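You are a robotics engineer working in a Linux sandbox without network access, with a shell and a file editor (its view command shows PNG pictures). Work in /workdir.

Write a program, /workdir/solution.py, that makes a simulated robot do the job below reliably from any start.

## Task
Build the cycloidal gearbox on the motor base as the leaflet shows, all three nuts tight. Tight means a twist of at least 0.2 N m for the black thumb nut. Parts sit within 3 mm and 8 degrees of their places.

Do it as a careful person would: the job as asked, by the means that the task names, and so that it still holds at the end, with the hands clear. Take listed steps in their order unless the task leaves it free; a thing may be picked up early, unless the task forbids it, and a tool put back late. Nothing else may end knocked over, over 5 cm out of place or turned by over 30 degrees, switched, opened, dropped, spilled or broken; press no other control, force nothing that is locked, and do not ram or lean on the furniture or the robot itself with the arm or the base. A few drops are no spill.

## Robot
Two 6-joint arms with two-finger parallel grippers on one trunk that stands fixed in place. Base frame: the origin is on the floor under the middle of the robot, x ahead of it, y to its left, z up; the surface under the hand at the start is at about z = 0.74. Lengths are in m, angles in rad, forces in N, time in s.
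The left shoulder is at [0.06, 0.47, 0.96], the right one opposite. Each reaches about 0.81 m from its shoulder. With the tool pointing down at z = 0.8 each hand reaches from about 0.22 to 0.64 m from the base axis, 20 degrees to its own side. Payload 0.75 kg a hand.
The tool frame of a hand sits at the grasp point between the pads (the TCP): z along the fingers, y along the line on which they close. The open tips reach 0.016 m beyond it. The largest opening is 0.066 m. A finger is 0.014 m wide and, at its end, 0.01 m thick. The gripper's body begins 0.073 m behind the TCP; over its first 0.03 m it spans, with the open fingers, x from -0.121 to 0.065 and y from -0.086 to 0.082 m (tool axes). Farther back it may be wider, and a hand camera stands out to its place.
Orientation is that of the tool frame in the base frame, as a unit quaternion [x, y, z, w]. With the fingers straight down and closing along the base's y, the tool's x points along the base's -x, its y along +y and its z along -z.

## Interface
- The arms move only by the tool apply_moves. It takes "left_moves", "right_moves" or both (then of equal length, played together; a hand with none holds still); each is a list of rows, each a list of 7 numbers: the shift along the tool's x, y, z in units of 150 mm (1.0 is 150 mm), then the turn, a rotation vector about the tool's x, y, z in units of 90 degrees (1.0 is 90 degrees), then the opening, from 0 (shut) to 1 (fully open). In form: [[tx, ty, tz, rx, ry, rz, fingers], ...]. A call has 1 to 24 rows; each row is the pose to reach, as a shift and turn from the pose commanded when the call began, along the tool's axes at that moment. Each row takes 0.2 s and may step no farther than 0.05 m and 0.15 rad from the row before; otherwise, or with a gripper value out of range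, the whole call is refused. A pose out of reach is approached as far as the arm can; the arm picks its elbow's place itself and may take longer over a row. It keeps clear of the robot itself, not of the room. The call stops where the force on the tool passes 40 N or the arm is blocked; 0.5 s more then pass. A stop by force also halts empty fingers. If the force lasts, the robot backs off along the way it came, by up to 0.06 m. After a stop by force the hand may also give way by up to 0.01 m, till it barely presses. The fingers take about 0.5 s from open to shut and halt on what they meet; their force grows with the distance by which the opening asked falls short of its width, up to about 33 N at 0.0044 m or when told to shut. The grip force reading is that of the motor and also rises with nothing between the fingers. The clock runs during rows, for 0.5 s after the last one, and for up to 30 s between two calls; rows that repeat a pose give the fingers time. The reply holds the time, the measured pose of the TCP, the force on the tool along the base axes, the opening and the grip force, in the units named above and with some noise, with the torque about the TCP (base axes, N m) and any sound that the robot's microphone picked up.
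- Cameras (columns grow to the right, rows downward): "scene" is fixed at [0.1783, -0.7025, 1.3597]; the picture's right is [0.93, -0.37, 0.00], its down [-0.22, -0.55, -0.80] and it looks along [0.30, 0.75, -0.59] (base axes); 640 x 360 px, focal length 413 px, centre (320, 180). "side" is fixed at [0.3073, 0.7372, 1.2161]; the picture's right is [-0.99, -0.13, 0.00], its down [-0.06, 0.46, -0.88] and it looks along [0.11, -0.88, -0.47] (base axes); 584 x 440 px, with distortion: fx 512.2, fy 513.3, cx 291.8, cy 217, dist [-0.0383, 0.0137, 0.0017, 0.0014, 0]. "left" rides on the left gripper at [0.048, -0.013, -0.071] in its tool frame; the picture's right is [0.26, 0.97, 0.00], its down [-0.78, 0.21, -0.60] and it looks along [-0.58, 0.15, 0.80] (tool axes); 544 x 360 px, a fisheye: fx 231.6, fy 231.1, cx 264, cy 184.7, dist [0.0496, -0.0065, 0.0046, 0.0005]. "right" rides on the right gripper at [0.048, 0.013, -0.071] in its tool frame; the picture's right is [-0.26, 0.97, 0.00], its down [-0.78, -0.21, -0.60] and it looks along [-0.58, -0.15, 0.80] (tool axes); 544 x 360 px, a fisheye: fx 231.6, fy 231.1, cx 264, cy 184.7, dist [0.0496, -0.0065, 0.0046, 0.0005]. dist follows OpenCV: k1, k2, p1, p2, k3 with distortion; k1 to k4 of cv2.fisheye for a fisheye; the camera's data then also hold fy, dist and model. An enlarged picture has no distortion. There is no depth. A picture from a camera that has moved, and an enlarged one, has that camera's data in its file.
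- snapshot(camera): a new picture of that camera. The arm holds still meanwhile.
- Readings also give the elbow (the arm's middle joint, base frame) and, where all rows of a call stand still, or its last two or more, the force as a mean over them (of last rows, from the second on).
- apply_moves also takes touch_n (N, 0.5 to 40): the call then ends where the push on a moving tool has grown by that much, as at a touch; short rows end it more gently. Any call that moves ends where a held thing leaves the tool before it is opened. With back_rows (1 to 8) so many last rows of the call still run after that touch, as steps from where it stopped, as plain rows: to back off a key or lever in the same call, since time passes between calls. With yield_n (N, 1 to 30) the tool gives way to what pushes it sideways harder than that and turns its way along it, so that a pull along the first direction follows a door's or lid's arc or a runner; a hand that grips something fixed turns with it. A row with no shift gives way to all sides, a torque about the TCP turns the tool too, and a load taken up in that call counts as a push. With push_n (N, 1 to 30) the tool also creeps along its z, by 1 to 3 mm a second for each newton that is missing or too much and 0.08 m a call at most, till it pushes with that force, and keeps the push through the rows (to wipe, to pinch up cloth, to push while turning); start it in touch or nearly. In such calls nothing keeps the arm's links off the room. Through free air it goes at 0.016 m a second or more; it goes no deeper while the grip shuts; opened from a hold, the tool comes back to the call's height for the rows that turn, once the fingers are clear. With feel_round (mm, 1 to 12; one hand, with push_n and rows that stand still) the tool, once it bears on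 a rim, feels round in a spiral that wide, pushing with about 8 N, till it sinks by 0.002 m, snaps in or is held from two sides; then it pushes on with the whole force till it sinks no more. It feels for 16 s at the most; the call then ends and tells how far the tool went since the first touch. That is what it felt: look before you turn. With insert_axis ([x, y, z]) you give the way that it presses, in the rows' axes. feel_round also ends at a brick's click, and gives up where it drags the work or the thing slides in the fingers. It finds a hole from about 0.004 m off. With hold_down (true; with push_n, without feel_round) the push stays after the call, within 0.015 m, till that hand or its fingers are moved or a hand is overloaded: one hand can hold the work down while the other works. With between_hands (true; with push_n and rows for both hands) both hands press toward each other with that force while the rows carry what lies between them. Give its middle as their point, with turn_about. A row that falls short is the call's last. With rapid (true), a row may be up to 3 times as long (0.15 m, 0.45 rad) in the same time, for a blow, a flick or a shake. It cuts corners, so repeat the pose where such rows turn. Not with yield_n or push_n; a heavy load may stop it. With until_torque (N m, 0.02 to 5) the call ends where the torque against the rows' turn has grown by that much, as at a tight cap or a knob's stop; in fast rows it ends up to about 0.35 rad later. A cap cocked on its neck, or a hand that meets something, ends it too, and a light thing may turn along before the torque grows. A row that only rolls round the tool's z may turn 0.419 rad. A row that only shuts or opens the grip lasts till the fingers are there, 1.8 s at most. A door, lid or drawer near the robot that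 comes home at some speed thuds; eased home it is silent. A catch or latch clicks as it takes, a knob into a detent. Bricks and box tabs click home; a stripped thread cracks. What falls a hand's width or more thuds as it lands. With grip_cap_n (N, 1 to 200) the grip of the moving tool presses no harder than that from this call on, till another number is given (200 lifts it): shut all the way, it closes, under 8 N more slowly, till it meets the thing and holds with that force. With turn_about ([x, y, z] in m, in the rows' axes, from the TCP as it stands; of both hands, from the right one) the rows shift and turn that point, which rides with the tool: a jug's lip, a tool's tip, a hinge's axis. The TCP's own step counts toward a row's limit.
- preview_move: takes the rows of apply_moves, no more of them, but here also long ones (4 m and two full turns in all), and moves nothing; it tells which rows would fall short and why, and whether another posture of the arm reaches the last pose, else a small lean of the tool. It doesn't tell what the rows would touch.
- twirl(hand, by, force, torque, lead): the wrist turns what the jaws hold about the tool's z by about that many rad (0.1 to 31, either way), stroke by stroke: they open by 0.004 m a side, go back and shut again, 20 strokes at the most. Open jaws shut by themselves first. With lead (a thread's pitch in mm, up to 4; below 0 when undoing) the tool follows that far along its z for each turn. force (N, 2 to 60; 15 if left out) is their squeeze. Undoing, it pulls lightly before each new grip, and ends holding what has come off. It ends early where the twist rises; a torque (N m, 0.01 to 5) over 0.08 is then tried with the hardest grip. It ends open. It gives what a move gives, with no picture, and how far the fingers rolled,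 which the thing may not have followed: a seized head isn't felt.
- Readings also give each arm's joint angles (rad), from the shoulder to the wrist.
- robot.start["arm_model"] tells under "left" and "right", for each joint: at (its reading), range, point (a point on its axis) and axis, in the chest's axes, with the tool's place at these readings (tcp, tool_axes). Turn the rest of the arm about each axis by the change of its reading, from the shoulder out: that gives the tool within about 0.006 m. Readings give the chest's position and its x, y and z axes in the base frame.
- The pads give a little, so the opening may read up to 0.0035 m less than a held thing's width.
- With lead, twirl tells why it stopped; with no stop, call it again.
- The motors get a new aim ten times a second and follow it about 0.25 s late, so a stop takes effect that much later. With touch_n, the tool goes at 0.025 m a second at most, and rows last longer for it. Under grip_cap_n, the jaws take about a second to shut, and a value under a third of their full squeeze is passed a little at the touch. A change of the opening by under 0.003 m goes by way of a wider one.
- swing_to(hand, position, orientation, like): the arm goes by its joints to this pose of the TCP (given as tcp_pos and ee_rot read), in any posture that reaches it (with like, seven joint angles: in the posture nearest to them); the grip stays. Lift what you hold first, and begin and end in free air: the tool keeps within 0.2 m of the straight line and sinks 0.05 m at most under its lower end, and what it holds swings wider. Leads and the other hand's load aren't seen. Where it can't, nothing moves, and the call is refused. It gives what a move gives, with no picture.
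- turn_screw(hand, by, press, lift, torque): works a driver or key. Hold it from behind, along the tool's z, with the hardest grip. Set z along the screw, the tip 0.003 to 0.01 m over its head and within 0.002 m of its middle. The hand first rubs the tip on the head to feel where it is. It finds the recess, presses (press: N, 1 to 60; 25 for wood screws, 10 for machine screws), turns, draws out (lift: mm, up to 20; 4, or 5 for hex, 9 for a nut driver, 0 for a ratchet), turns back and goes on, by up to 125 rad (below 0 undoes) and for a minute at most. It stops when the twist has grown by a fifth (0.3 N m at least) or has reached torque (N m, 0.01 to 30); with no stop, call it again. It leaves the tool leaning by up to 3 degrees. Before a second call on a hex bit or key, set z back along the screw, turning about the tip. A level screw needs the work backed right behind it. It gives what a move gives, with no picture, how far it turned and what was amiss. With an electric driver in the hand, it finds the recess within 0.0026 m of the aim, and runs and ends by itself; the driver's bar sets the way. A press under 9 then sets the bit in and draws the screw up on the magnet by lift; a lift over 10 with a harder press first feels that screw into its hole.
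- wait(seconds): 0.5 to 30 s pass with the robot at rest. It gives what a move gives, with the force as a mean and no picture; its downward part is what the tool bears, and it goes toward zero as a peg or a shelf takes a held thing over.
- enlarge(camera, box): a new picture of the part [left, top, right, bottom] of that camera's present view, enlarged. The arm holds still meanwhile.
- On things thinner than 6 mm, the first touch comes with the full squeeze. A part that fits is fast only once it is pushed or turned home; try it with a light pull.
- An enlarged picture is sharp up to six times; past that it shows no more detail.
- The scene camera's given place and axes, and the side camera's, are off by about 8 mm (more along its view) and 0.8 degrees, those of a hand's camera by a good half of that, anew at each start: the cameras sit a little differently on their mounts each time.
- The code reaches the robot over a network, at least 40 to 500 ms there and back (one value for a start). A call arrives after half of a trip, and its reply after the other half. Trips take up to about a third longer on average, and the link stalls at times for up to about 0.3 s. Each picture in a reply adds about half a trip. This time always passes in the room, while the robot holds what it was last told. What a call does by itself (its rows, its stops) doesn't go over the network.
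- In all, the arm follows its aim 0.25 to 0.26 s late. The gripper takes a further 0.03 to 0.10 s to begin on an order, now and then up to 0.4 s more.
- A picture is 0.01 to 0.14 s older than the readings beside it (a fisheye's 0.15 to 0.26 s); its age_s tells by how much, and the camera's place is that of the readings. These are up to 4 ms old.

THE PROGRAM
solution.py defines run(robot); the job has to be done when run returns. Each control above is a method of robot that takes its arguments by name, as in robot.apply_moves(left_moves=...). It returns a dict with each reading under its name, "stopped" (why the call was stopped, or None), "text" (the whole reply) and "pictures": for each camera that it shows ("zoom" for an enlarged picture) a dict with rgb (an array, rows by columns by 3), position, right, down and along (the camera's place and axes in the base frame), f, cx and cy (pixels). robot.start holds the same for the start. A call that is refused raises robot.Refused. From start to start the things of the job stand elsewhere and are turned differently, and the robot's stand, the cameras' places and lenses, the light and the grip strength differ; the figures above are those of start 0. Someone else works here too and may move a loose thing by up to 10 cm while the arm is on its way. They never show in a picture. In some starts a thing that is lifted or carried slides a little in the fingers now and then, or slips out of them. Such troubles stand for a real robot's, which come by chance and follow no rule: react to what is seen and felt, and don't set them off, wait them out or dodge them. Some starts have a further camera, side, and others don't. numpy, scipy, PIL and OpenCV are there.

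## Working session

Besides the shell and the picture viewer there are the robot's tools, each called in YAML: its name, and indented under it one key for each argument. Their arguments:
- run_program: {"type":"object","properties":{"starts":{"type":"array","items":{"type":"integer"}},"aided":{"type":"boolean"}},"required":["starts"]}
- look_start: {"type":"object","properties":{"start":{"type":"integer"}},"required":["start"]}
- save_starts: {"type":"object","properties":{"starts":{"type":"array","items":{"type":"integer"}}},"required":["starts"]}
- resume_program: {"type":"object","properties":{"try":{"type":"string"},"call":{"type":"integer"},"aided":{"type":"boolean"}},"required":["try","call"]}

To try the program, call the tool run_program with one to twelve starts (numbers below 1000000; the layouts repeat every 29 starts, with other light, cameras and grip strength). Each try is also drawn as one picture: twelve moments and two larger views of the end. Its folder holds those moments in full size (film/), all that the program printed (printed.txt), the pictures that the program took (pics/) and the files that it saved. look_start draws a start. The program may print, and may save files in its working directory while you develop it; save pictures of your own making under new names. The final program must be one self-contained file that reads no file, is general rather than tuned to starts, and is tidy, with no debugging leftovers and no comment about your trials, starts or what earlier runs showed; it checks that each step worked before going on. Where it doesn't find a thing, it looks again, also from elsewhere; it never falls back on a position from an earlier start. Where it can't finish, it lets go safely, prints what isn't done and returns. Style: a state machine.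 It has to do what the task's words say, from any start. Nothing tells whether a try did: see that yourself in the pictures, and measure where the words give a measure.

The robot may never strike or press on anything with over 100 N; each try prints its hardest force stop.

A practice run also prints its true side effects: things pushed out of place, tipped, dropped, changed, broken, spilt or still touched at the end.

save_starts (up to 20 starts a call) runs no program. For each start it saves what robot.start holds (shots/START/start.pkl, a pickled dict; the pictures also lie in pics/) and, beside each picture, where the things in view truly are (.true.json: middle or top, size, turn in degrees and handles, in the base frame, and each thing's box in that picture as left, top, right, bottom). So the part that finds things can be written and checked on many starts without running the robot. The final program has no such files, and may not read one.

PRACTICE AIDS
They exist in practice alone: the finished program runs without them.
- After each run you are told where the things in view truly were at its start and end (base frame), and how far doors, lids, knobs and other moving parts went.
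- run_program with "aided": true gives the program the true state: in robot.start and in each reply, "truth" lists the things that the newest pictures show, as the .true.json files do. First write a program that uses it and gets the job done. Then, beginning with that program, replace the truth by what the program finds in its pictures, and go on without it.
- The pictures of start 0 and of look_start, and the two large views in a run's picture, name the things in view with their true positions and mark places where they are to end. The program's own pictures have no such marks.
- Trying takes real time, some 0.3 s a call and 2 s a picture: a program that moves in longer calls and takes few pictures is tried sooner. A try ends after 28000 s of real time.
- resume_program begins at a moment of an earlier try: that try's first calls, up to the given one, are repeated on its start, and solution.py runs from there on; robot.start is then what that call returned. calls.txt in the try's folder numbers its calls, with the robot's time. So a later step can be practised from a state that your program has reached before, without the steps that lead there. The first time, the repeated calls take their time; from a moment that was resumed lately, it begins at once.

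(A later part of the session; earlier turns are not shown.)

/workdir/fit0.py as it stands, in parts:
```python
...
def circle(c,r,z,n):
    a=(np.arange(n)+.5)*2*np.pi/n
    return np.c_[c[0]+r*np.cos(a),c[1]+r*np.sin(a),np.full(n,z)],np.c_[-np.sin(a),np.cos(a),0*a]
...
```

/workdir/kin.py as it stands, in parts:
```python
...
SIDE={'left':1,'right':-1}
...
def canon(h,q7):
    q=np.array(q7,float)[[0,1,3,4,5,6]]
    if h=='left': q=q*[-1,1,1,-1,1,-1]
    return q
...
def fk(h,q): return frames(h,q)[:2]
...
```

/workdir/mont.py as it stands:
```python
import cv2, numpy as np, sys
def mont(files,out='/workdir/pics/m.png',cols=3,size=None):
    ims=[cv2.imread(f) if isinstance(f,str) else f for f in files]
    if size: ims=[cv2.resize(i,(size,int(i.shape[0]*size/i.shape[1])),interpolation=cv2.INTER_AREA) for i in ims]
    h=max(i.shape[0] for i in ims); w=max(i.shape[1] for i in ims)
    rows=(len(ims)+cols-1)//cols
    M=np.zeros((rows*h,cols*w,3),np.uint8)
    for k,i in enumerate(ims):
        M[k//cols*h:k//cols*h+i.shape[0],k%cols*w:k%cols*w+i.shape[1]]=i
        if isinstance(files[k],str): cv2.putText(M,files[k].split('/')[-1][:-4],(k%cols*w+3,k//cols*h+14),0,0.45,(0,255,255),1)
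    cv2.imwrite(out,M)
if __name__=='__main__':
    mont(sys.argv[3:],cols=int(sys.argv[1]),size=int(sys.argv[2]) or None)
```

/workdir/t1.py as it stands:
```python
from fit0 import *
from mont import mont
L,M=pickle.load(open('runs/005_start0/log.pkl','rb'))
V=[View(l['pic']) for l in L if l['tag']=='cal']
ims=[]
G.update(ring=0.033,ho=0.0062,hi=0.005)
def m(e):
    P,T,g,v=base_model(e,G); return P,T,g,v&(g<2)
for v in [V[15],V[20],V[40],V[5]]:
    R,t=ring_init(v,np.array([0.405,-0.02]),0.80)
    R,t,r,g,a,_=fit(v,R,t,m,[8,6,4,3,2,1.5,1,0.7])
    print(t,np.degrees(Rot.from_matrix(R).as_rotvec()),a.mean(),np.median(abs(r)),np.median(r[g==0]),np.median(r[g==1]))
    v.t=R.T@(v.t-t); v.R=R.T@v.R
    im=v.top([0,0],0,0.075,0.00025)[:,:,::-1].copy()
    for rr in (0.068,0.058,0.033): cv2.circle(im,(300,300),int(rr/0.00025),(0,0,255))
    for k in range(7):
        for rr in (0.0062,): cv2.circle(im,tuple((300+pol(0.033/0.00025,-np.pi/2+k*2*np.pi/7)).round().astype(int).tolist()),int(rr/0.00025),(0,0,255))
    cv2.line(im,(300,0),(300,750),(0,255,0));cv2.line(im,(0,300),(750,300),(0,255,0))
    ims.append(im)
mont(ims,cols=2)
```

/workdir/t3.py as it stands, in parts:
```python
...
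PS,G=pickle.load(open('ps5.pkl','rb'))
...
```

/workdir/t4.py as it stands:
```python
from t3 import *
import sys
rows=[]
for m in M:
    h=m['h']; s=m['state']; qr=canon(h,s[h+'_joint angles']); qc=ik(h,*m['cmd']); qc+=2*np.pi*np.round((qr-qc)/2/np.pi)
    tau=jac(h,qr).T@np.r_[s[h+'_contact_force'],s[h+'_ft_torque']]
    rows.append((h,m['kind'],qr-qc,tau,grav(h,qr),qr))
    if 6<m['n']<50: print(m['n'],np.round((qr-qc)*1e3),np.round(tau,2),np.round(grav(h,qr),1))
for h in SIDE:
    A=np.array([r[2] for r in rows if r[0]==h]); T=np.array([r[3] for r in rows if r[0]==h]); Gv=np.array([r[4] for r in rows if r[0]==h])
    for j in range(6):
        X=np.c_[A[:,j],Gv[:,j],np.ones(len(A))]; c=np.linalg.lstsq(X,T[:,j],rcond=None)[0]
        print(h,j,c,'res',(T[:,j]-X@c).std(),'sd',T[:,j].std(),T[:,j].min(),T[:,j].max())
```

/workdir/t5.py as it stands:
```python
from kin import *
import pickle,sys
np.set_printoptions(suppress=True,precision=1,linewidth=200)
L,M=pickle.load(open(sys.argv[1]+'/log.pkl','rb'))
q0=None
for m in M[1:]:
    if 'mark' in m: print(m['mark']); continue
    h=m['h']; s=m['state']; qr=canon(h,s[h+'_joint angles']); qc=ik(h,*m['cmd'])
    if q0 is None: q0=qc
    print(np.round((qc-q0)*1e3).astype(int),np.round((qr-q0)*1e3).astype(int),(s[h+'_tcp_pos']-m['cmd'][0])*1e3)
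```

```bash
cd /workdir; cat > t6.py <<'E'
import pickle,numpy as np
from kin import *
exec(open('xlib2.py').read().split('class X')[0])
L,M=pickle.load(open('runs/005_start0/log.pkl','rb'))
for h in SIDE:
  for src in('tcp','q'):
    A=[];b=[];tt=[]
    for l in L:
        if l['cam']!=h: continue
        S=l['state'];p=np.array(S[h+'_tcp_pos']);R=Rot.from_quat(S[h+'_ee_rot']).as_matrix(); c=l['pic']
        if src=='q': p,R=fk(h,canon(h,S[h+'_joint angles']))
        A.append(np.c_[R,np.eye(3)]); b.append(np.array(c['position'])-p); tt.append(S['t'])
    x=np.linalg.lstsq(np.vstack(A),np.concatenate(b),rcond=None)[0]; r=(np.concatenate(b)-np.vstack(A)@x).reshape(-1,3)*1e3
    print(h,src,x*1e3,r.std(0))
    if src=='tcp': print(np.round(r.T,1))
E
python3 t6.py | cut -c1-600
```

```text
left tcp [ 48.0734 -12.7191 -70.8686  -0.481   -0.0559  -0.1901] [0.163  0.1572 0.1649]
[[ 0.3 -0.2 -0.1  0.1 -0.3  0.3 -0.  -0.2 -0.1  0.   0.1  0.1  0.2  0.  -0.1  0.1 -0.1 -0.2  0.1  0.2 -0.  -0.2  0.  -0.   0.3 -0.1  0.1  0.   0.2 -0.2 -0.  -0.2  0.2 -0.  -0.1  0.1  0.1  0.1  0.3
   0.1 -0.2 -0.2 -0.2 -0.   0.  -0.2]
 [-0.   0.3 -0.2  0.2  0.1  0.1  0.1  0.2 -0.1  0.   0.1 -0.1  0.1  0.2 -0.  -0.2  0.   0.2  0.   0.1  0.2  0.1 -0.2 -0.2 -0.   0.1 -0.   0.1 -0.4 -0.2  0.1 -0.  -0.  -0.   0.  -0.2  0.1  0.2 -0.1
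   0.  -0.  -0.2  0.2 -0.2  0.1 -0.2]
 [ 0.4  0.  -0.2 -0.3  0.2 -0.1 -0.1  0.2  0.  -0.1 -0.1  0.2  0.1 -0.1 -0.2 -0.2  0.1 -0.1 -0.  -0.2 -0.1  0.1  0.1  0.1  0.1  0.2 -0.1 -0.1  0.2 -0.2 -0.1 -0.1  0.1  0.2  0.2  0.2 -0.1 -0.1  0.3
  -0.2  0.2 -0.  -0.4  0.  -0.1 -0.1]]
left q [ 48.1354 -12.8059 -70.8403  -0.5041  -0.1533  -0.191 ] [0.276  0.2798 0.394 ]
right tcp [ 48.088   12.7883 -70.9611   0.9745  -0.3418  -0.2421] [0.1727 0.1599 0.1597]
[[ 0.2  0.1  0.1  0.   0.2 -0.3 -0.3  0.   0.1 -0.4  0.1  0.   0.3  0.1  0.2 -0.  -0.1 -0.1  0.2 -0.5  0.2 -0.1  0.1 -0.1 -0.4  0.1  0.  -0.2 -0.1 -0.1  0.2  0.1  0.1 -0.2 -0.   0.1  0.2  0.2 -0.1
  -0.1 -0.2  0.1 -0.1  0.   0.1  0.1]
 [-0.2  0.2 -0.1 -0.2 -0.  -0.   0.1  0.2  0.2 -0.2 -0.2  0.1  0.2  0.2 -0.1  0.2 -0.3 -0.2 -0.1  0.   0.1  0.1  0.2  0.   0.1  0.  -0.  -0.3  0.2  0.  -0.2  0.2  0.2 -0.1 -0.2 -0.1  0.1  0.  -0.1
  -0.1 -0.3  0.1 -0.1 -0.   0.3  0.2]
 [-0.  -0.   0.3  0.2  0.2 -0.4  0.1 -0.2  0.  -0.2 -0.   0.   0.2 -0.  -0.1  0.1 -0.2 -0.1 -0.2  0.2  0.1 -0.2 -0.1 -0.   0.1 -0.1 -0.1 -0.   0.   0.1 -0.2  0.1  0.1  0.1 -0.  -0.1  0.1 -0.3 -0.
   0.3 -0.2  0.   0.1  0.2  0.3 -0. ]]
right q [ 48.0178  12.655  -70.8806   0.819   -0.2669  -0.1424] [0.2821 0.2308 0.3286]
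```

```bash
cd /workdir; python3 -c "
import pickle,cv2,numpy as np
from mont import mont
L,M=pickle.load(open('runs/007_start0/log.pkl','rb'))
def im(i,k=1,g=0.5):
    a=(255*(L[i]['pic']['rgb'][:,:,::-1]/255.)**g).astype(np.uint8); a=cv2.resize(a,None,fx=k,fy=k,interpolation=cv2.INTER_CUBIC); return a
mont([im(28,1.5),im(32,1.5),im(37,1.4),im(35,1.5)],'pics/a.png',2)
"
```

```text
(no output)
```

View /workdir/pics/a.png

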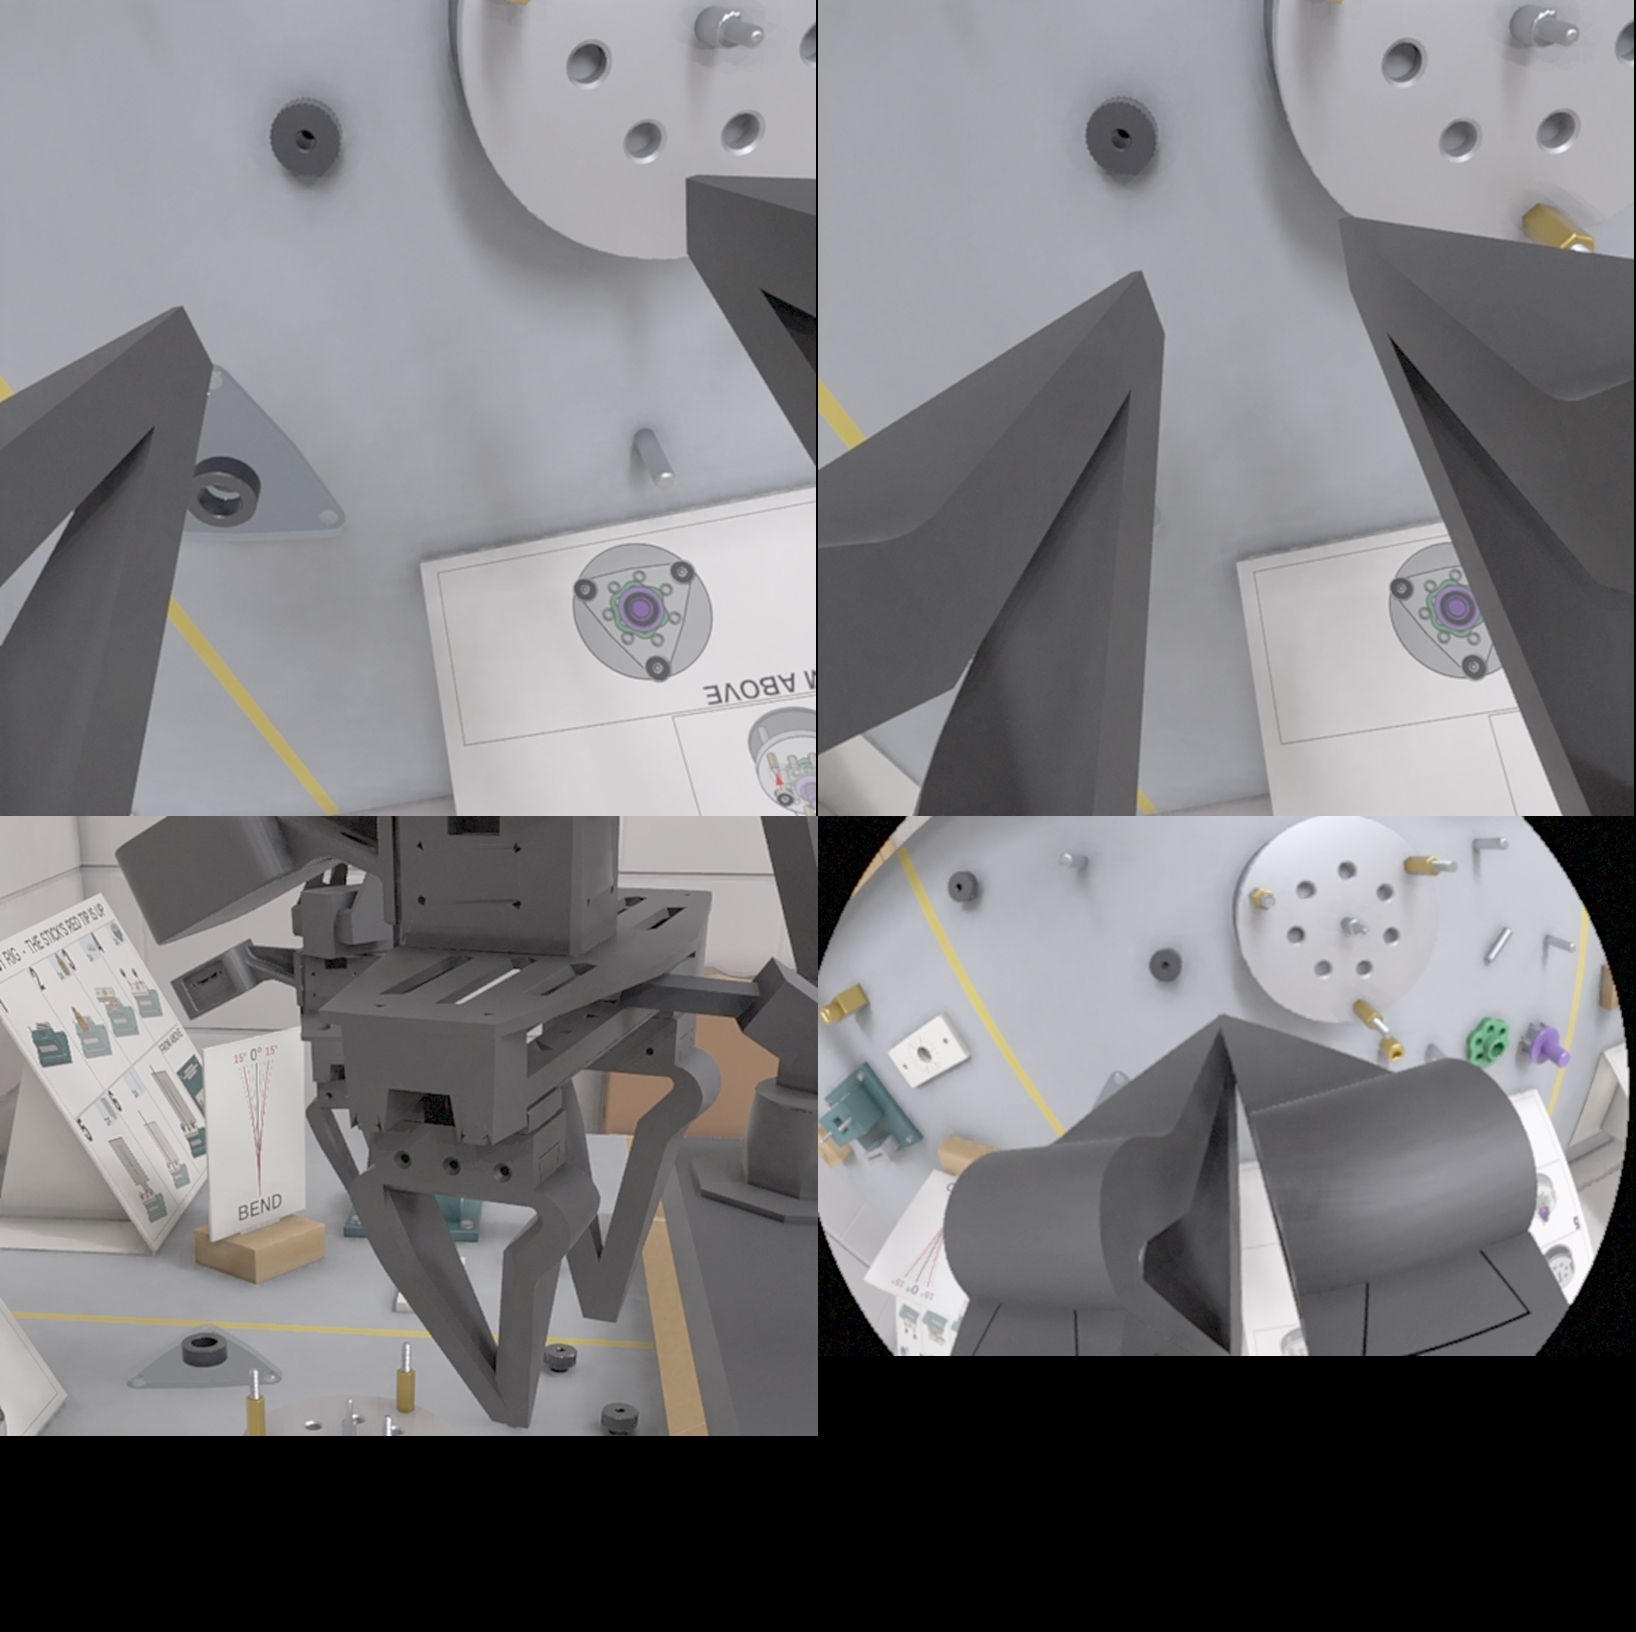

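```bash
mkdir -p /workdir/src /workdir/old; cd /workdir; cat > src/a_core.py <<'E'
import cv2
import numpy as np
from scipy.optimize import least_squares
from scipy.spatial.transform import Rotation

MM = 0.001
UP = np.array([0.0, 0.0, 1.0])
TABLE = 0.74


# ---------------------------------------------------------------- rigid motions

def turn(vector):
    return cv2.Rodrigues(np.asarray(vector, float))[0]


def turn_of(matrix):
    return Rotation.from_matrix(matrix).as_rotvec()


def rot_y(angle):
    c, s = np.cos(angle), np.sin(angle)
    return np.array([[c, 0, s], [0, 1, 0], [-s, 0, c]])


def rot_z(angle):
    c, s = np.cos(angle), np.sin(angle)
    return np.array([[c, -s, 0], [s, c, 0], [0, 0, 1]])


def polar(radius, angle):
    return np.stack([radius * np.cos(angle), radius * np.sin(angle)], -1)


def wrap(angle, period=2 * np.pi):
    return (angle + period / 2) % period - period / 2


def length(vectors):
    return np.linalg.norm(vectors, axis=-1)


class Pose:
    """A place p and axes R. a @ b chains two poses, a(points) maps points."""

    def __init__(self, p=(0, 0, 0), R=np.eye(3)):
        self.p, self.R = np.array(p, float), R

    def __matmul__(self, other):
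        return Pose(self(other.p), self.R @ other.R)

    def __call__(self, points):
        return np.asarray(points) @ self.R.T + self.p

    def inverse(self):
        return Pose(-self.p @ self.R, self.R.T)

    def shifted(self, shift):
        return Pose(self.p + shift, self.R)

    def nudged(self, step):
        """Shifted by step[:3] and turned about its own origin by step[3:], in the outer axes."""
        return Pose(self.p + step[:3], turn(step[3:]) @ self.R)

    def minus(self, other):
        return np.r_[self.p - other.p, turn_of(self.R @ other.R.T)]

    @property
    def yaw(self):
        return np.arctan2(self.R[1, 0] - self.R[0, 1], self.R[0, 0] + self.R[1, 1])

    @property
    def lean(self):
        return np.arccos(np.clip(self.R[2, 2], -1, 1))


# ---------------------------------------------------------------- kinematics

SIDES = {"left": 1, "right": -1}
UPPER_ARM, FOREARM, HAND = np.array([0.05955, 0, 0.3]), 0.3, 0.1998
ELBOW_BEND = np.arctan2(UPPER_ARM[0], UPPER_ARM[2])
POINTING_DOWN = np.diag([-1.0, 1.0, -1.0])


def chain(shoulder, q):
    """Tool pose, a point on each joint's axis, and the axes."""
    waist = rot_z(q[0])
    upper = waist @ rot_y(q[1])
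    fore = upper @ rot_y(q[2])
    rolled = fore @ rot_z(q[3])
    hand = rolled @ rot_y(q[4]) @ rot_z(q[5])
    elbow = shoulder + upper @ UPPER_ARM
    wrist = elbow + fore[:, 2] * FOREARM
    points = np.array([shoulder, shoulder, elbow, wrist, wrist, wrist])
    axes = np.array([UP, upper[:, 1], upper[:, 1], fore[:, 2], rolled[:, 1], hand[:, 2]])
    return Pose(wrist + hand[:, 2] * HAND, hand), points, axes


def jacobian(shoulder, q):
    tool, points, axes = chain(shoulder, q)
    return np.vstack([np.cross(axes, tool.p - points).T, axes.T])


def solve_joints(shoulder, tool):
    """The elbow-up joint angles for a tool pose, or None where it is out of reach."""
    wrist = tool.p - tool.R[:, 2] * HAND - shoulder
    upper = length(UPPER_ARM)
    cosine = (wrist @ wrist - upper ** 2 - FOREARM ** 2) / (2 * upper * FOREARM)
    if abs(cosine) > 1:
        return None
    bend = np.arccos(cosine)
    waist = np.arctan2(wrist[1], wrist[0])
    lift = (np.arctan2(length(wrist[:2]), wrist[2]) - ELBOW_BEND
            - np.arctan2(FOREARM * np.sin(bend), upper + FOREARM * cosine))
    elbow = bend + ELBOW_BEND
    m = (rot_z(waist) @ rot_y(lift + elbow)).T @ tool.R
    return np.array([waist, lift, elbow, np.arctan2(m[1, 2], m[0, 2]),
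                     np.arccos(np.clip(m[2, 2], -1, 1)), np.arctan2(m[2, 1], -m[2, 0])])


def gravity_torques(q):
    """Rough torque of the links' weight at each joint."""
    tool, points, axes = chain(np.zeros(3), q)
    links = ((8, points[2] / 2, 2), (9, (points[2] + points[3]) / 2, 3), (9, points[3] + 0.09 * tool.R[:, 2], 6))
    torques = np.zeros(6)
    for weight, centre, joints in links:
        arm = centre - points[:joints]
        torques[:joints] += weight * (arm[:, 0] * axes[:joints, 1] - arm[:, 1] * axes[:joints, 0])
    return torques


def leaning(heading, tilt, spin=0.0):
    """Tool axes with the fingers tilted from straight down toward a heading."""
    return rot_z(heading) @ rot_y(-tilt) @ POINTING_DOWN @ rot_z(spin)


def camera_mount(side):
    along = np.array([-0.5772, 0.1532 * side, 0.8021])
    along /= length(along)
    right = np.array([0.2558 * side, 0.9667, 0.0])
    right -= along * (along @ right)
    right /= length(right)
    return Pose([0.0481, -0.01275 * side, -0.0709], np.array([right, np.cross(along, right), along]).T)

E
cat > src/b_vision.py <<'E'

# ---------------------------------------------------------------- pictures

def picture_pose(picture):
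    u, _, v = np.linalg.svd(np.array([picture["right"], picture["down"], picture["along"]], float).T)
    return Pose(picture["position"], u @ v)


class View:
    """A picture with its lens and the pose that it was taken from."""

    def __init__(self, picture, pose):
        self.pose = pose
        self.rgb = np.ascontiguousarray(picture["rgb"])
        self.size = np.array(self.rgb.shape[1::-1])
        self.focal = np.array([picture["f"], picture.get("fy") or picture["f"]])
        self.centre = np.array([picture["cx"], picture["cy"]]) - 0.5
        self.fisheye = picture.get("model") == "fisheye"
        self.dist = picture.get("dist")
        self.covered = np.zeros(self.rgb.shape[:2], np.uint8)
        self.blurs = {}

    def tones(self, blur=0.8):
        """The logarithm of the colours, in which an edge is as strong in shade as in light."""
        if blur not in self.blurs:
            self.blurs[blur] = cv2.GaussianBlur(np.log(self.rgb.astype(np.float32) + 12), (0, 0), blur)
        return self.blurs[blur]

    def project(self, points):
        c = (np.asarray(points) - self.pose.p) @ self.pose.R
        if self.fisheye:
            off = np.maximum(np.hypot(c[..., 0], c[..., 1]), 1e-9)
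            angle = np.arctan2(off, c[..., 2])
            bent = angle * np.polyval(np.r_[self.dist[::-1], 1], angle * angle)
            return self.centre + self.focal * c[..., :2] * (bent / off)[..., None]
        return self.centre + self.focal * c[..., :2] / np.maximum(c[..., 2:], 1e-4)

    def scale(self, point):
        """Pixels to the metre at a point."""
        return self.focal[0] / length(point - self.pose.p)

    def sample(self, image, pixels):
        flat = np.clip(pixels, -9, 9999).astype(np.float32).reshape(-1, 2)
        padded = np.resize(flat, (-(-len(flat) // 512), 512, 2))
        values = cv2.remap(image, padded, None, cv2.INTER_LINEAR, borderMode=cv2.BORDER_REPLICATE)
        return values.reshape(-1, *image.shape[2:])[:len(flat)].reshape(pixels.shape[:-1] + image.shape[2:])

    def shows(self, pixels):
        inside = ((pixels > 3) & (pixels < self.size - 4)).all(-1)
        return inside & (self.sample(self.covered, pixels) == 0)

    def cover(self, points, margin=3):
        """Marks the outline of these points as hiding what lies behind it."""
        ahead = (points - self.pose.p) @ self.pose.R[:, 2] > 0.005
        if ahead.sum() > 2:
            hull = cv2.convexHull(np.clip(self.project(points[ahead]), -9999, 9999).astype(np.int32))
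            cv2.fillConvexPoly(self.covered, hull, 255)
            cv2.polylines(self.covered, [hull], True, 255, 2 * margin)


# ---------------------------------------------------------------- shapes made of edges

def hidden(points, eye, solids):
    """Which points an upright cylinder (x, y, radius, foot, top) hides from the eye."""
    if not len(solids):
        return np.zeros(len(points), bool)
    solids = np.asarray(solids)[:, None]
    ray = eye - points
    rise = np.where(abs(ray[:, 2]) < 1e-9, 1e-9, ray[:, 2])
    a, b = (np.clip((solids[..., k] - points[:, 2]) / rise, 0, 1) for k in (3, 4))
    low, high = np.minimum(a, b), np.maximum(a, b)
    gap = solids[..., :2] - points[:, :2]
    nearest = np.clip((gap * ray[:, :2]).sum(-1) / ((ray[:, :2] ** 2).sum(-1) + 1e-12), low, high)
    return ((high > low + 1e-6) & (length(gap - nearest[..., None] * ray[:, :2]) < solids[..., 2])).any(0)


class Shape:
    """The creases and round walls of a thing. It is described in mm and kept in m."""

    def __init__(self, spacing=1.2):
        self.spacing = spacing
        self.creases = np.zeros((0, 4, 3))
        self.walls = []
        self.solids = []

    def add(self, points, tangents, face, other_face):
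        rows = np.stack(np.broadcast_arrays(points * MM, tangents, face, other_face), 1)
        self.creases = np.concatenate([self.creases, rows])
        return self

    def turned(self, profile, at=(0, 0), arc=(0, 2 * np.pi)):
        """A lathe profile of (radius, height), up the outside and inward. Its ends are no edges."""
        profile = np.array(profile, float)
        steps = np.diff(profile, axis=0)
        normals = steps[:, ::-1] * [1, -1] / length(steps)[:, None]
        for k, (radius, z) in enumerate(profile[1:-1]):
            count = max(10, int((arc[1] - arc[0]) * radius / self.spacing))
            out = np.c_[polar(1, arc[0] + (np.arange(count) + 0.5) * (arc[1] - arc[0]) / count), np.zeros(count)]
            self.add(out * radius + [*at, z], np.cross(UP, out), *(out * n[0] + UP * n[1] for n in normals[k:k + 2]))
        for (r0, z0), (r1, z1) in zip(profile, profile[1:]):
            if r0 == r1 and z1 > z0:
                self.walls.append(np.array([*at, r0, z0, z1]) * MM)
                self.solid(at, r0, z0, z1)
        return self

    def solid(self, at, radius, foot, top):
        self.solids.append(np.array([*at, radius - 0.3, foot + 0.2, top - 0.2]) * MM)
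        return self

    def line(self, a, b, face, other_face):
        a, b = np.array(a, float), np.array(b, float)
        count = max(1, int(length(b - a) / self.spacing))
        share = (np.arange(count)[:, None] + 0.5) / count
        return self.add(a + share * (b - a), (b - a) / length(b - a), face, other_face)

    def prism(self, outline, foot, top, upright_edges=False):
        """An anticlockwise outline, drawn up from foot to top."""
        ahead = np.roll(outline, -1, 0)
        faces = np.cross(np.c_[ahead - outline, np.zeros(len(outline))], UP)
        faces /= length(faces)[:, None]
        for k, (a, b) in enumerate(zip(outline, ahead)):
            self.line([*a, foot], [*b, foot], faces[k], -UP).line([*a, top], [*b, top], faces[k], UP)
            if upright_edges:
                self.line([*a, foot + 1], [*a, top - 1], faces[k], faces[k - 1])
        return self

    def edges(self, eye):
        """Points on the edges seen from the eye, their tangents, and a number for each."""
        points, tangents = self.creases[:, 0], self.creases[:, 1]
        ray = eye - points
        seen = (self.creases[:, 2:] * ray[:, None]).sum(-1).max(1) > 0.08 * length(ray)
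        for x, y, radius, foot, top in self.walls:
            toward = eye[:2] - [x, y]
            count = max(1, int((top - foot) / MM / self.spacing))
            heights = foot + (np.arange(count) + 0.5) / count * (top - foot)
            for sign in (1, -1):
                angle = np.arctan2(toward[1], toward[0]) + sign * np.arccos(min(radius / length(toward), 1))
                points = np.r_[points, np.c_[np.tile([x, y] + polar(radius, angle), (count, 1)), heights]]
                tangents = np.r_[tangents, np.tile(UP, (count, 1))]
                seen = np.r_[seen, np.full(count, length(toward) > 1.5 * radius)]
        numbers = np.nonzero(seen)[0]
        numbers = numbers[~hidden(points[numbers], eye, self.solids)]
        return points[numbers], tangents[numbers], numbers


# ---------------------------------------------------------------- fitting shapes to pictures

def outline_in(view, shape, pose, solids=()):
    """Where the shape's visible edges fall in a view: points, pixels, normals and numbers."""
    points, tangents, numbers = shape.edges(pose.inverse()(view.pose.p))
    points = pose(points)
    pixels = view.project(points)
    along = view.project(points + 1e-4 * tangents @ pose.R.T) - pixels
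    normals = along[:, ::-1] * [-1, 1] / np.maximum(length(along), 1e-9)[:, None]
    keep = ~hidden(points, view.pose.p, solids)
    if len(points):
        keep &= view.shows(pixels)
    return points[keep], pixels[keep], normals[keep], numbers[keep]


def edges_across(view, pixels, normals, reach, count=5):
    """The strongest edges along each normal: their distances in pixels and their weights."""
    steps = np.arange(-reach - 1, reach + 1.01, 0.5)
    lanes = np.array([-1.5, 0, 1.5])[:, None, None, None] * (normals[:, ::-1] * [-1, 1])[:, None]
    profile = view.sample(view.tones(), pixels[:, None] + steps[:, None] * normals[:, None] + lanes).mean(0)
    slope = np.sqrt(((profile[:, 2:] - profile[:, :-2]) ** 2).mean(-1))
    before, here, after = slope[:, :-2], slope[:, 1:-1], slope[:, 2:]
    places = steps[2:-2] + 0.25 * np.clip((before - after) / np.minimum(before - 2 * here + after, -1e-9), -1, 1)
    peaks = here * ((here >= before) & (here > after))
    best = np.argsort(-peaks, 1)[:, :count]
    peaks = np.take_along_axis(peaks, best, 1)
    weights = peaks ** 3 / (peaks ** 3 + 0.015 ** 3) * np.sqrt(np.minimum(peaks / 0.08, 1))
    return np.take_along_axis(places, best, 1), weights


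class Fit:
    """A shape's pose refined on the edges in some views, from a guess with known spreads.

    score is the share of the visible edges that were found, information what they tell of the pose."""

    def __init__(self, shape, views, guess, spread, widths=(1.5, 0.8, 0.4, 0.2), solids=()):
        self.pose, self.score, self.count, self.information = guess, 0.0, 0, np.zeros((6, 6))
        prior = np.diag(1 / np.square(spread)) if np.ndim(spread) == 1 else spread
        for width in widths:
            rows = [row for view in views for row in self.measure(view, shape, width * MM, solids)]
            if not rows:
                return
            slopes, places, weights, sigmas = (np.concatenate(column) for column in zip(*rows))
            drift, step = self.pose.minus(guess), np.zeros(6)
            for _ in range(12):
                belief = weights * np.exp(-0.5 * ((places - (slopes @ step)[:, None]) / sigmas[:, None]) ** 2)
                belief /= belief.sum(1, keepdims=True) + 0.1
                scaled = slopes / (2 * sigmas[:, None]) ** 2
                self.information = (scaled * belief.sum(1)[:, None]).T @ slopes
                step = np.linalg.solve(self.information + prior, scaled.T @ (belief * places).sum(1) - prior @ drift)
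            self.pose = self.pose.nudged(step)
            self.score, self.count = belief.sum(1).mean(), len(belief)

    def measure(self, view, shape, width, solids):
        points, pixels, normals, _ = outline_in(view, shape, self.pose, solids)
        if len(points) >= 4:
            sigma = max(0.6, width * view.scale(self.pose.p))
            places, weights = edges_across(view, pixels, normals, int(3 * sigma) + 2)
            shifts = np.stack([((view.project(points + 1e-5 * axis) - pixels) * normals).sum(1) / 1e-5
                               for axis in np.eye(3)], 1)
            yield np.c_[shifts, np.cross(points - self.pose.p, shifts)], places, weights, np.full(len(points), sigma)


def edge_votes(view, shape, pose, shifts, width, solids=(), most=150):
    """For each shift of the pose: the sum of edge strength under the shape's edges, and their count."""
    points, _, normals, _ = outline_in(view, shape, pose, solids)
    if len(points) < 4:
        return np.zeros(len(shifts)), np.zeros(len(shifts))
    pick = np.unique(np.linspace(0, len(points) - 1, most).astype(int))
    blur = round(float(np.clip(width * view.scale(pose.p), 0.8, 6)) * 2) / 2
    pixels = view.project(points[pick] + shifts[:, None])
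    across = normals[pick] * blur
    tones = view.tones(blur)
    rise = view.sample(tones, pixels + across) - view.sample(tones, pixels - across)
    run = view.sample(tones, pixels + across[:, ::-1] * [-1, 1]) - view.sample(tones, pixels - across[:, ::-1] * [-1, 1])
    rise, run = (rise ** 2).mean(-1), (run ** 2).mean(-1)
    shown = view.shows(pixels)
    return ((rise - run) / (rise + run + 0.04 ** 2) * shown).sum(1), shown.sum(1)


def grid(reach, step):
    """Level shifts that fill a disc."""
    line = np.arange(-int(reach / step), int(reach / step) + 1) * step
    shifts = np.stack(np.meshgrid(line, line, [0.0]), -1).reshape(-1, 3)
    return shifts[length(shifts) <= reach + 1e-9]


def scan(shape, views, poses, shifts, width, solids=()):
    """The best of the poses under each of the shifts, and its score."""
    best = (-1.0, poses[0])
    for pose in poses:
        votes, counts = np.sum([edge_votes(view, shape, pose, shifts, width, solids) for view in views], 0)
        scores = votes / (np.maximum(counts, 0.7 * counts.max()) + 5)
        if scores.max() > best[0]:
            best = (scores.max(), pose.shifted(shifts[scores.argmax()]))
    return best[1], best[0]

E
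cat > dev.py <<'E'
import pickle,glob,os,sys,time
for f in sorted(glob.glob('/workdir/src/[a-e]_*.py')): exec(compile(open(f).read(),f,'exec'))
from mont import mont
np.set_printoptions(suppress=True,precision=4,linewidth=200)
def draw(view,items,k=1,g=0.7,solids=()):
    im=(255*(view.rgb[:,:,::-1]/255.)**g).astype(np.uint8); im=cv2.resize(im,None,fx=k,fy=k,interpolation=cv2.INTER_CUBIC)
    for n,(shape,pose) in enumerate(items):
        for u in outline_in(view,shape,pose,solids)[1]: cv2.circle(im,tuple(np.round(((u+.5)*k-.5)*16).astype(int).tolist()),14,[(0,0,255),(0,255,255),(255,255,0),(255,0,255)][n%4],-1,cv2.LINE_AA,4)
    return im
def crop(im,view,p,r,k=1,size=500):
    u=(view.project(p)+.5)*k; R=r*view.scale(p)*k
    return cv2.warpAffine(im,np.array([[size/2/R,0,size/2-u[0]*size/2/R],[0,size/2/R,size/2-u[1]*size/2/R]]),(size,size),flags=cv2.INTER_LINEAR)
E
cat > g1.py <<'E'
from dev import *
SH={h:np.array([0.06,0.47*s,0.96]) for h,s in SIDES.items()}
def canon(h,q7):
    q=np.array(q7,float)[[0,1,3,4,5,6]]
    return q*[-1,1,1,-1,1,-1] if h=='left' else q
def readq(h,S):
    q=canon(h,S[h+'_joint angles']); T=Pose(S[h+'_tcp_pos'],Rotation.from_quat(S[h+'_ee_rot']).as_matrix())
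    W=np.r_[[1/1e-4]*3,[1/8e-4]*3]; J=jacobian(SH[h],q)*W[:,None]
    return q+np.linalg.solve(J.T@J+np.eye(6)/6e-4**2,J.T@(T.minus(chain(SH[h],q)[0])*W))
def campose(h,q,x): return chain(SH[h],q+x[:6]+x[6:12]*gravity_torques(q))[0]@camera_mount(SIDES[h]).nudged(x[12:18])
if __name__=='__main__':
  L,M=pickle.load(open('runs/005_start0/log.pkl','rb')); PS,G=pickle.load(open('ps5.pkl','rb'))
  D=[]
  for l,(R,t,_) in zip(L,PS):
    D.append((l['cam'],readq(l['cam'],l['state']),picture_pose(l['pic']).inverse()@Pose(t,R)))
  def res(x):
    B=Pose([0.405+x[36],-0.02+x[37],0.802+x[39]],rot_z(x[38])); o=[]
    for h,q,m in D:
        e=(campose(h,q,x[:18] if h=='left' else x[18:36])@m).minus(B); o.append(np.r_[e[:3]*1e3,e[3:]*200])
    return np.array(o)
  f=least_squares(lambda x:np.r_[res(x).ravel(),x[:36]*np.tile([5]*6+[10]*6+[50]*3+[30]*3,2)],np.zeros(40),loss='soft_l1',f_scale=0.5)
  print(f.x[:18]*1e3,f.x[18:36]*1e3,f.x[36:]*1e3,sep='\n'); r=res(f.x); print(r.std(0),np.median(abs(r),0)*1.48)
  pickle.dump({'left':f.x[:18],'right':f.x[18:36]},open('cal0.pkl','wb'))
E
mv t1.py t4.py t5.py t6.py xlib.py old/; python3 g1.py
```

```text
[ 14.9436  -1.2289  -0.4759 -27.3891  41.9486  87.8051  -0.      -0.1105   0.875    3.135    0.9813   0.       3.3414  -2.8927  -9.4547   2.0623   4.0163   2.1089]
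[ -7.4348 -12.9535   7.6471  35.1694  20.4083  44.0384   0.       0.5914  -0.4156  10.6462  -3.958   -0.      -3.3426  -5.4312   4.1803  -4.2153  -1.2239   1.6565]
[-5.4437  0.9556  5.6493  1.7451]
[0.2349 0.1555 0.1983 0.1788 0.3693 0.1507] [0.2179 0.1459 0.1815 0.1443 0.2477 0.1612]
```

```bash
cd /workdir; sed -i 's/x\[:36\]\*np.tile(\[5\]\*6+\[10\]\*6+\[50\]\*3+\[30\]\*3,2)\]/x[:36]*np.tile([5]*6+[10]*6+[50]*3+[30]*3,2),x[36:]*[1e4,1e4,1e3,1e4]]/' g1.py; python3 g1.py
cat > g2.py <<'E'
from g1 import *
L,M=pickle.load(open('runs/007_start0/log.pkl','rb')); CAL=pickle.load(open('cal0.pkl','rb'))
def view(l):
    h=l['cam']; return View(l['pic'],campose(h,readq(h,l['state']),CAL[h]))
def roller(g): 
    r,H,c=g['r'],g['H'],g['c']
    return Shape(0.8).turned([(r-c,0),(r,c),(r,H-c),(r-c,H),(0,H)])
def cam(g):
    r,H,c=g['r'],g['H'],g['c']; s=Shape(0.6).turned([(r-g['cb'],0),(r,g['cb']),(r,H-c),(r-c,H),(0,H)])
    for rr,f,z in((g['ho'],g['fo'],H),):
        a=np.arccos(f/rr); s.turned([(rr+1,z),(rr,z),(rr-1,z-1)],(g['e'],0),(a,2*np.pi-a)); s.line([g['e']+f,-rr*np.sin(a),z],[g['e']+f,rr*np.sin(a),z],UP,UP)
    return s
def disc(g):
    a=np.arange(120)*2*np.pi/120; rr=g['r0']+g['r1']*np.cos(6*a)+g['r2']*np.cos(12*a)+g['r3']*np.cos(18*a); H=g['H']; t=g['t']; c=g['c']
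    s=Shape(1).prism(polar(rr,a),g['b'],t-g['ct']).solid((0,0),25,0,t)
    s.turned([(g['hub']+1,t),(g['hub'],t),(g['hub'],H-c),(g['hub']-c,H),(g['bore'],H),(g['bore']-.1,H-5)])
    for k in range(6): s.turned([(9,t),(g['ho'],t),(g['ho'],t-3)],polar(g['ring'],k*np.pi/3))
    return s
def flange(g):
    H=g['H'];c=g['c'];r=g['r'];R=g['R'];cp=g['cp']
    s=Shape(1).turned([(0,g['z0']),(R,g['z0']),(R,g['z1']-cp),(R-cp,g['z1']),(r,g['z1']),(r,H-c),(r-g['cr'],H),(0,H)])
    for k in range(6): s.turned([(g['p']-1,0),(g['p'],g['pc']),(g['p'],g['z0'])],polar(g['ring'],k*np.pi/3))
    return s
def cover(g):
    t=g['t'];H=g['H'];pts=[]
    for k in range(3):
        a=k*2*np.pi/3; pts+=list(polar(58,a)+polar(g['cr'],a+np.linspace(-1,1,9)*g['ca']))+[polar(g['mid'],a+np.pi/3)]
    s=Shape(1.5).prism(np.array(pts),0,t)
    s.turned([(30,t),(g['R'],t),(g['R'],H-g['c']),(g['R']-g['c'],H),(g['bore'],H),(g['bore'],t)])
    for k in range(3): s.turned([(9,t),(g['ho'],t),(0,t-3)],polar(g['ring'],k*2*np.pi/3))
    return s
def nut(g):
    R,H,c=g['R'],g['H'],g['c']
    return Shape(0.7).turned([(0,0),(g['r'],0),(g['r'],g['z0']),(R,g['z0']),(R,H-c),(R-c,H),(g['ho'],H),(g['ho']-1,H-1)])
PARTS=dict(
 roller=(roller,dict(r=5,H=37,c=1),(0.471,0.227,0)),
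 cam=(cam,dict(r=9,H=22,c=1,cb=0.5,e=2,ho=4.7,fo=3.3),(0.54,0.023,3)),
 disc=(disc,dict(r0=28,r1=1.8,r2=0,r3=0,H=22,t=10,c=.6,b=.5,ct=.4,hub=12,bore=9.6,ho=5,ring=19),(0.571,0.144,97)),
 flange=(flange,dict(H=56,c=2,cr=1.5,r=9.5,R=23,cp=.5,z0=22,z1=27,p=2.5,pc=1,ring=19),(0.585,0.218,169)),
 cover=(cover,dict(t=5,H=20,cr=7,ca=1.0,mid=39,R=17,c=.5,bore=10,ho=5,ring=58),(0.553,-0.266,-169)),
 nut=(nut,dict(R=13,H=17,c=.8,r=7,z0=6,ho=3.6),(0.407,-0.147,0)))
def bundle(fn,g,V,poses,fixed=(),widths=(0.5,0.4,0.3,0.2,0.15,0.12),spread=[2e-3,2e-3,1e-3,5e-3,5e-3,.2],first=None):
    keys=[k for k in g if k not in fixed]; p0=first or list(poses); g0=dict(g)
    for w in widths:
        s=fn(g); n=len(keys); N=n+6*len(V); rows=[]
        for i,v in enumerate(V):
            pts,px,nr,num=outline_in(v,s,poses[i]); sg=max(.6,w*MM*v.scale(poses[i].p)); pl,wt=edges_across(v,px,nr,int(3*sg)+2)
            sh=np.stack([((v.project(pts+1e-5*a)-px)*nr).sum(1)/1e-5 for a in np.eye(3)],1); J=np.zeros((len(pts),N)); J[:,n+6*i:n+6*i+6]=np.c_[sh,np.cross(pts-poses[i].p,sh)]
            for j,k in enumerate(keys):
                g2=dict(g); g2[k]+=1e-4; p2=poses[i](fn(g2).edges(poses[i].inverse()(v.pose.p))[0]); d=p2[None]-pts[:,None]; dd=length(d); m=dd.argmin(1); r=np.arange(len(pts))
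                J[:,j]=np.where(dd[r,m]<2e-5,(d[r,m]*sh).sum(1)/1e-4,0)
            rows.append((J,pl,wt,np.full(len(pts),sg)))
        J,pl,wt,sg=(np.concatenate(c) for c in zip(*rows)); P=np.diag(np.r_[np.full(n,1/2.**2),np.tile(1/np.square(spread),len(V))])
        dr=np.concatenate([[g[k]-g0[k] for k in keys]]+[a.minus(b) for a,b in zip(poses,p0)]); x=np.zeros(N)
        for it in range(20):
            b=wt*np.exp(-.5*((pl-(J@x)[:,None])/sg[:,None])**2); b/=b.sum(1,keepdims=True)+.1; S=J/(2*sg[:,None])**2
            x=np.linalg.solve((S*b.sum(1)[:,None]).T@J+P,S.T@(b*pl).sum(1)-P@dr)
        for j,k in enumerate(keys): g[k]+=x[j]
        poses=[p.nudged(x[n+6*i:n+6*i+6]) for i,p in enumerate(poses)]
    print({k:round(float(v),2) for k,v in g.items()},'score %.2f'%b.sum(1).mean())
    for p,q in zip(poses,p0): print('   ',p.minus(q)*1e3,np.degrees(p.yaw).round(1))
    return poses
if __name__=='__main__':
  ims=[]
  for name in sys.argv[1:]:
    fn,g,(x,y,yaw)=PARTS[name]; V=[view(l) for l in L if l['tag']==name]; s=fn(g)
    p,sc=scan(s,V,[Pose([x,y,TABLE],rot_z(np.radians(yaw+d))) for d in (range(0,120,5) if name in('disc','flange','cover') else [0])],grid(0.004,0.0007),0.0005); print(name,p.p,np.degrees(p.yaw),sc)
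    ps=[Fit(s,[v],p,[1e-3,1e-3,3e-4,2e-3,2e-3,.05],(1,.7)).pose for v in V]
    ps=bundle(fn,g,V,ps,widths=(1,.8,.6,.5,.4,.3,.2,.15,.12),spread=[2e-3,2e-3,.4e-3,3e-3,3e-3,.2],first=[p]*len(V))
    R=dict(roller=.022,cam=.018,disc=.036,flange=.04,cover=.07,nut=.02)[name]
    ims+=[crop(draw(v,[(fn(g),p)],2),v,p([0,0,g['H']/2e3]),R,2,540) for v,p in list(zip(V,ps))[:3]]+[np.zeros((5,5,3),np.uint8)]*(3-len(V))
  mont(ims,'pics/a.png',3)
E
python3 g2.py cam disc flange
```

```text
[ 21.0147  28.4971 -15.7186 -27.68    40.6085  99.3158  -0.      -1.3851   0.2172 -18.6909   4.4673   0.       3.0323  -1.7453 -11.7404   3.7701   4.0485   2.1013]
[-15.7928   2.2298  -4.3262  34.5066  18.509   41.7128  -0.      -0.213    0.7249   8.6343  -4.454    0.      -4.0196  -5.8815   3.9713  -5.4586  -0.1779   1.6266]
[-0.0365  0.0006  0.1908 -0.0014]
[0.245  0.4732 0.2293 0.2985 0.4501 0.1668] [0.1954 0.2102 0.2322 0.2382 0.3007 0.1678]
cam [0.5386 0.0265 0.74  ] 3.0000000000000004 0.5753000369741897
{'r': 8.86, 'H': 20.55, 'c': 0.96, 'cb': -0.3, 'e': 1.4, 'ho': 4.53, 'fo': 2.63} score 0.86
    [  0.1086  -0.4882   0.0268  -2.0893  -0.5966 125.0889] 10.2
    [ -0.3894   0.3464  -0.4557   1.9664  -1.3184 168.5699] 12.7
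    [-0.4198 -0.5496  0.0314  1.406  -2.1363  6.2819] 3.4
    [  0.7842   0.1376   0.3076  -0.7738  -1.2262 303.8654] 20.4
disc [0.5682 0.1468 0.74  ] 122.0 0.441848288291742
{'r0': 27.3, 'r1': 1.97, 'r2': -0.18, 'r3': -0.03, 'H': 21.18, 't': 9.23, 'c': -0.01, 'b': 0.06, 'ct': 0.18, 'hub': 11.9, 'bore': 9.12, 'ho': 4.92, 'ring': 18.33} score 0.83
    [ 0.4325  0.4187 -0.2992 -3.8875 -2.1317 87.136 ] 127.0
    [ 1.432   3.2581 -0.0212  2.3344 -6.9491 89.2024] 127.1
    [-1.3229 -0.9011 -0.0269  6.588  -5.8237 83.1276] 126.8
    [ 1.9745  2.5204  0.2656 -9.0081 -4.6118 90.8787] 127.2
flange [0.5836 0.2215 0.74  ] -100.99999999999999 0.22804490651515935
{'H': 53.48, 'c': 0.02, 'cr': -0.04, 'r': 9.86, 'R': 22.91, 'cp': 0.51, 'z0': 19.58, 'z1': 24.11, 'p': 2.46, 'pc': -0.36, 'ring': 18.43} score 0.71
    [-0.3948 -0.3869 -0.3256 -5.5567 -2.6313 -0.8246] -101.0
    [ 0.4465  2.2539 -0.0204  7.4198 -4.2304  0.3613] -101.0
    [-1.7495 -0.951  -0.4941  5.4951 -2.0472 -4.6406] -101.3
    [ 0.7279  1.5108  0.3982 -5.7144 -4.7766  1.1538] -100.9
    [-3.4659  1.6183  0.075   9.8418 -1.9213 -1.5017] -101.1
```

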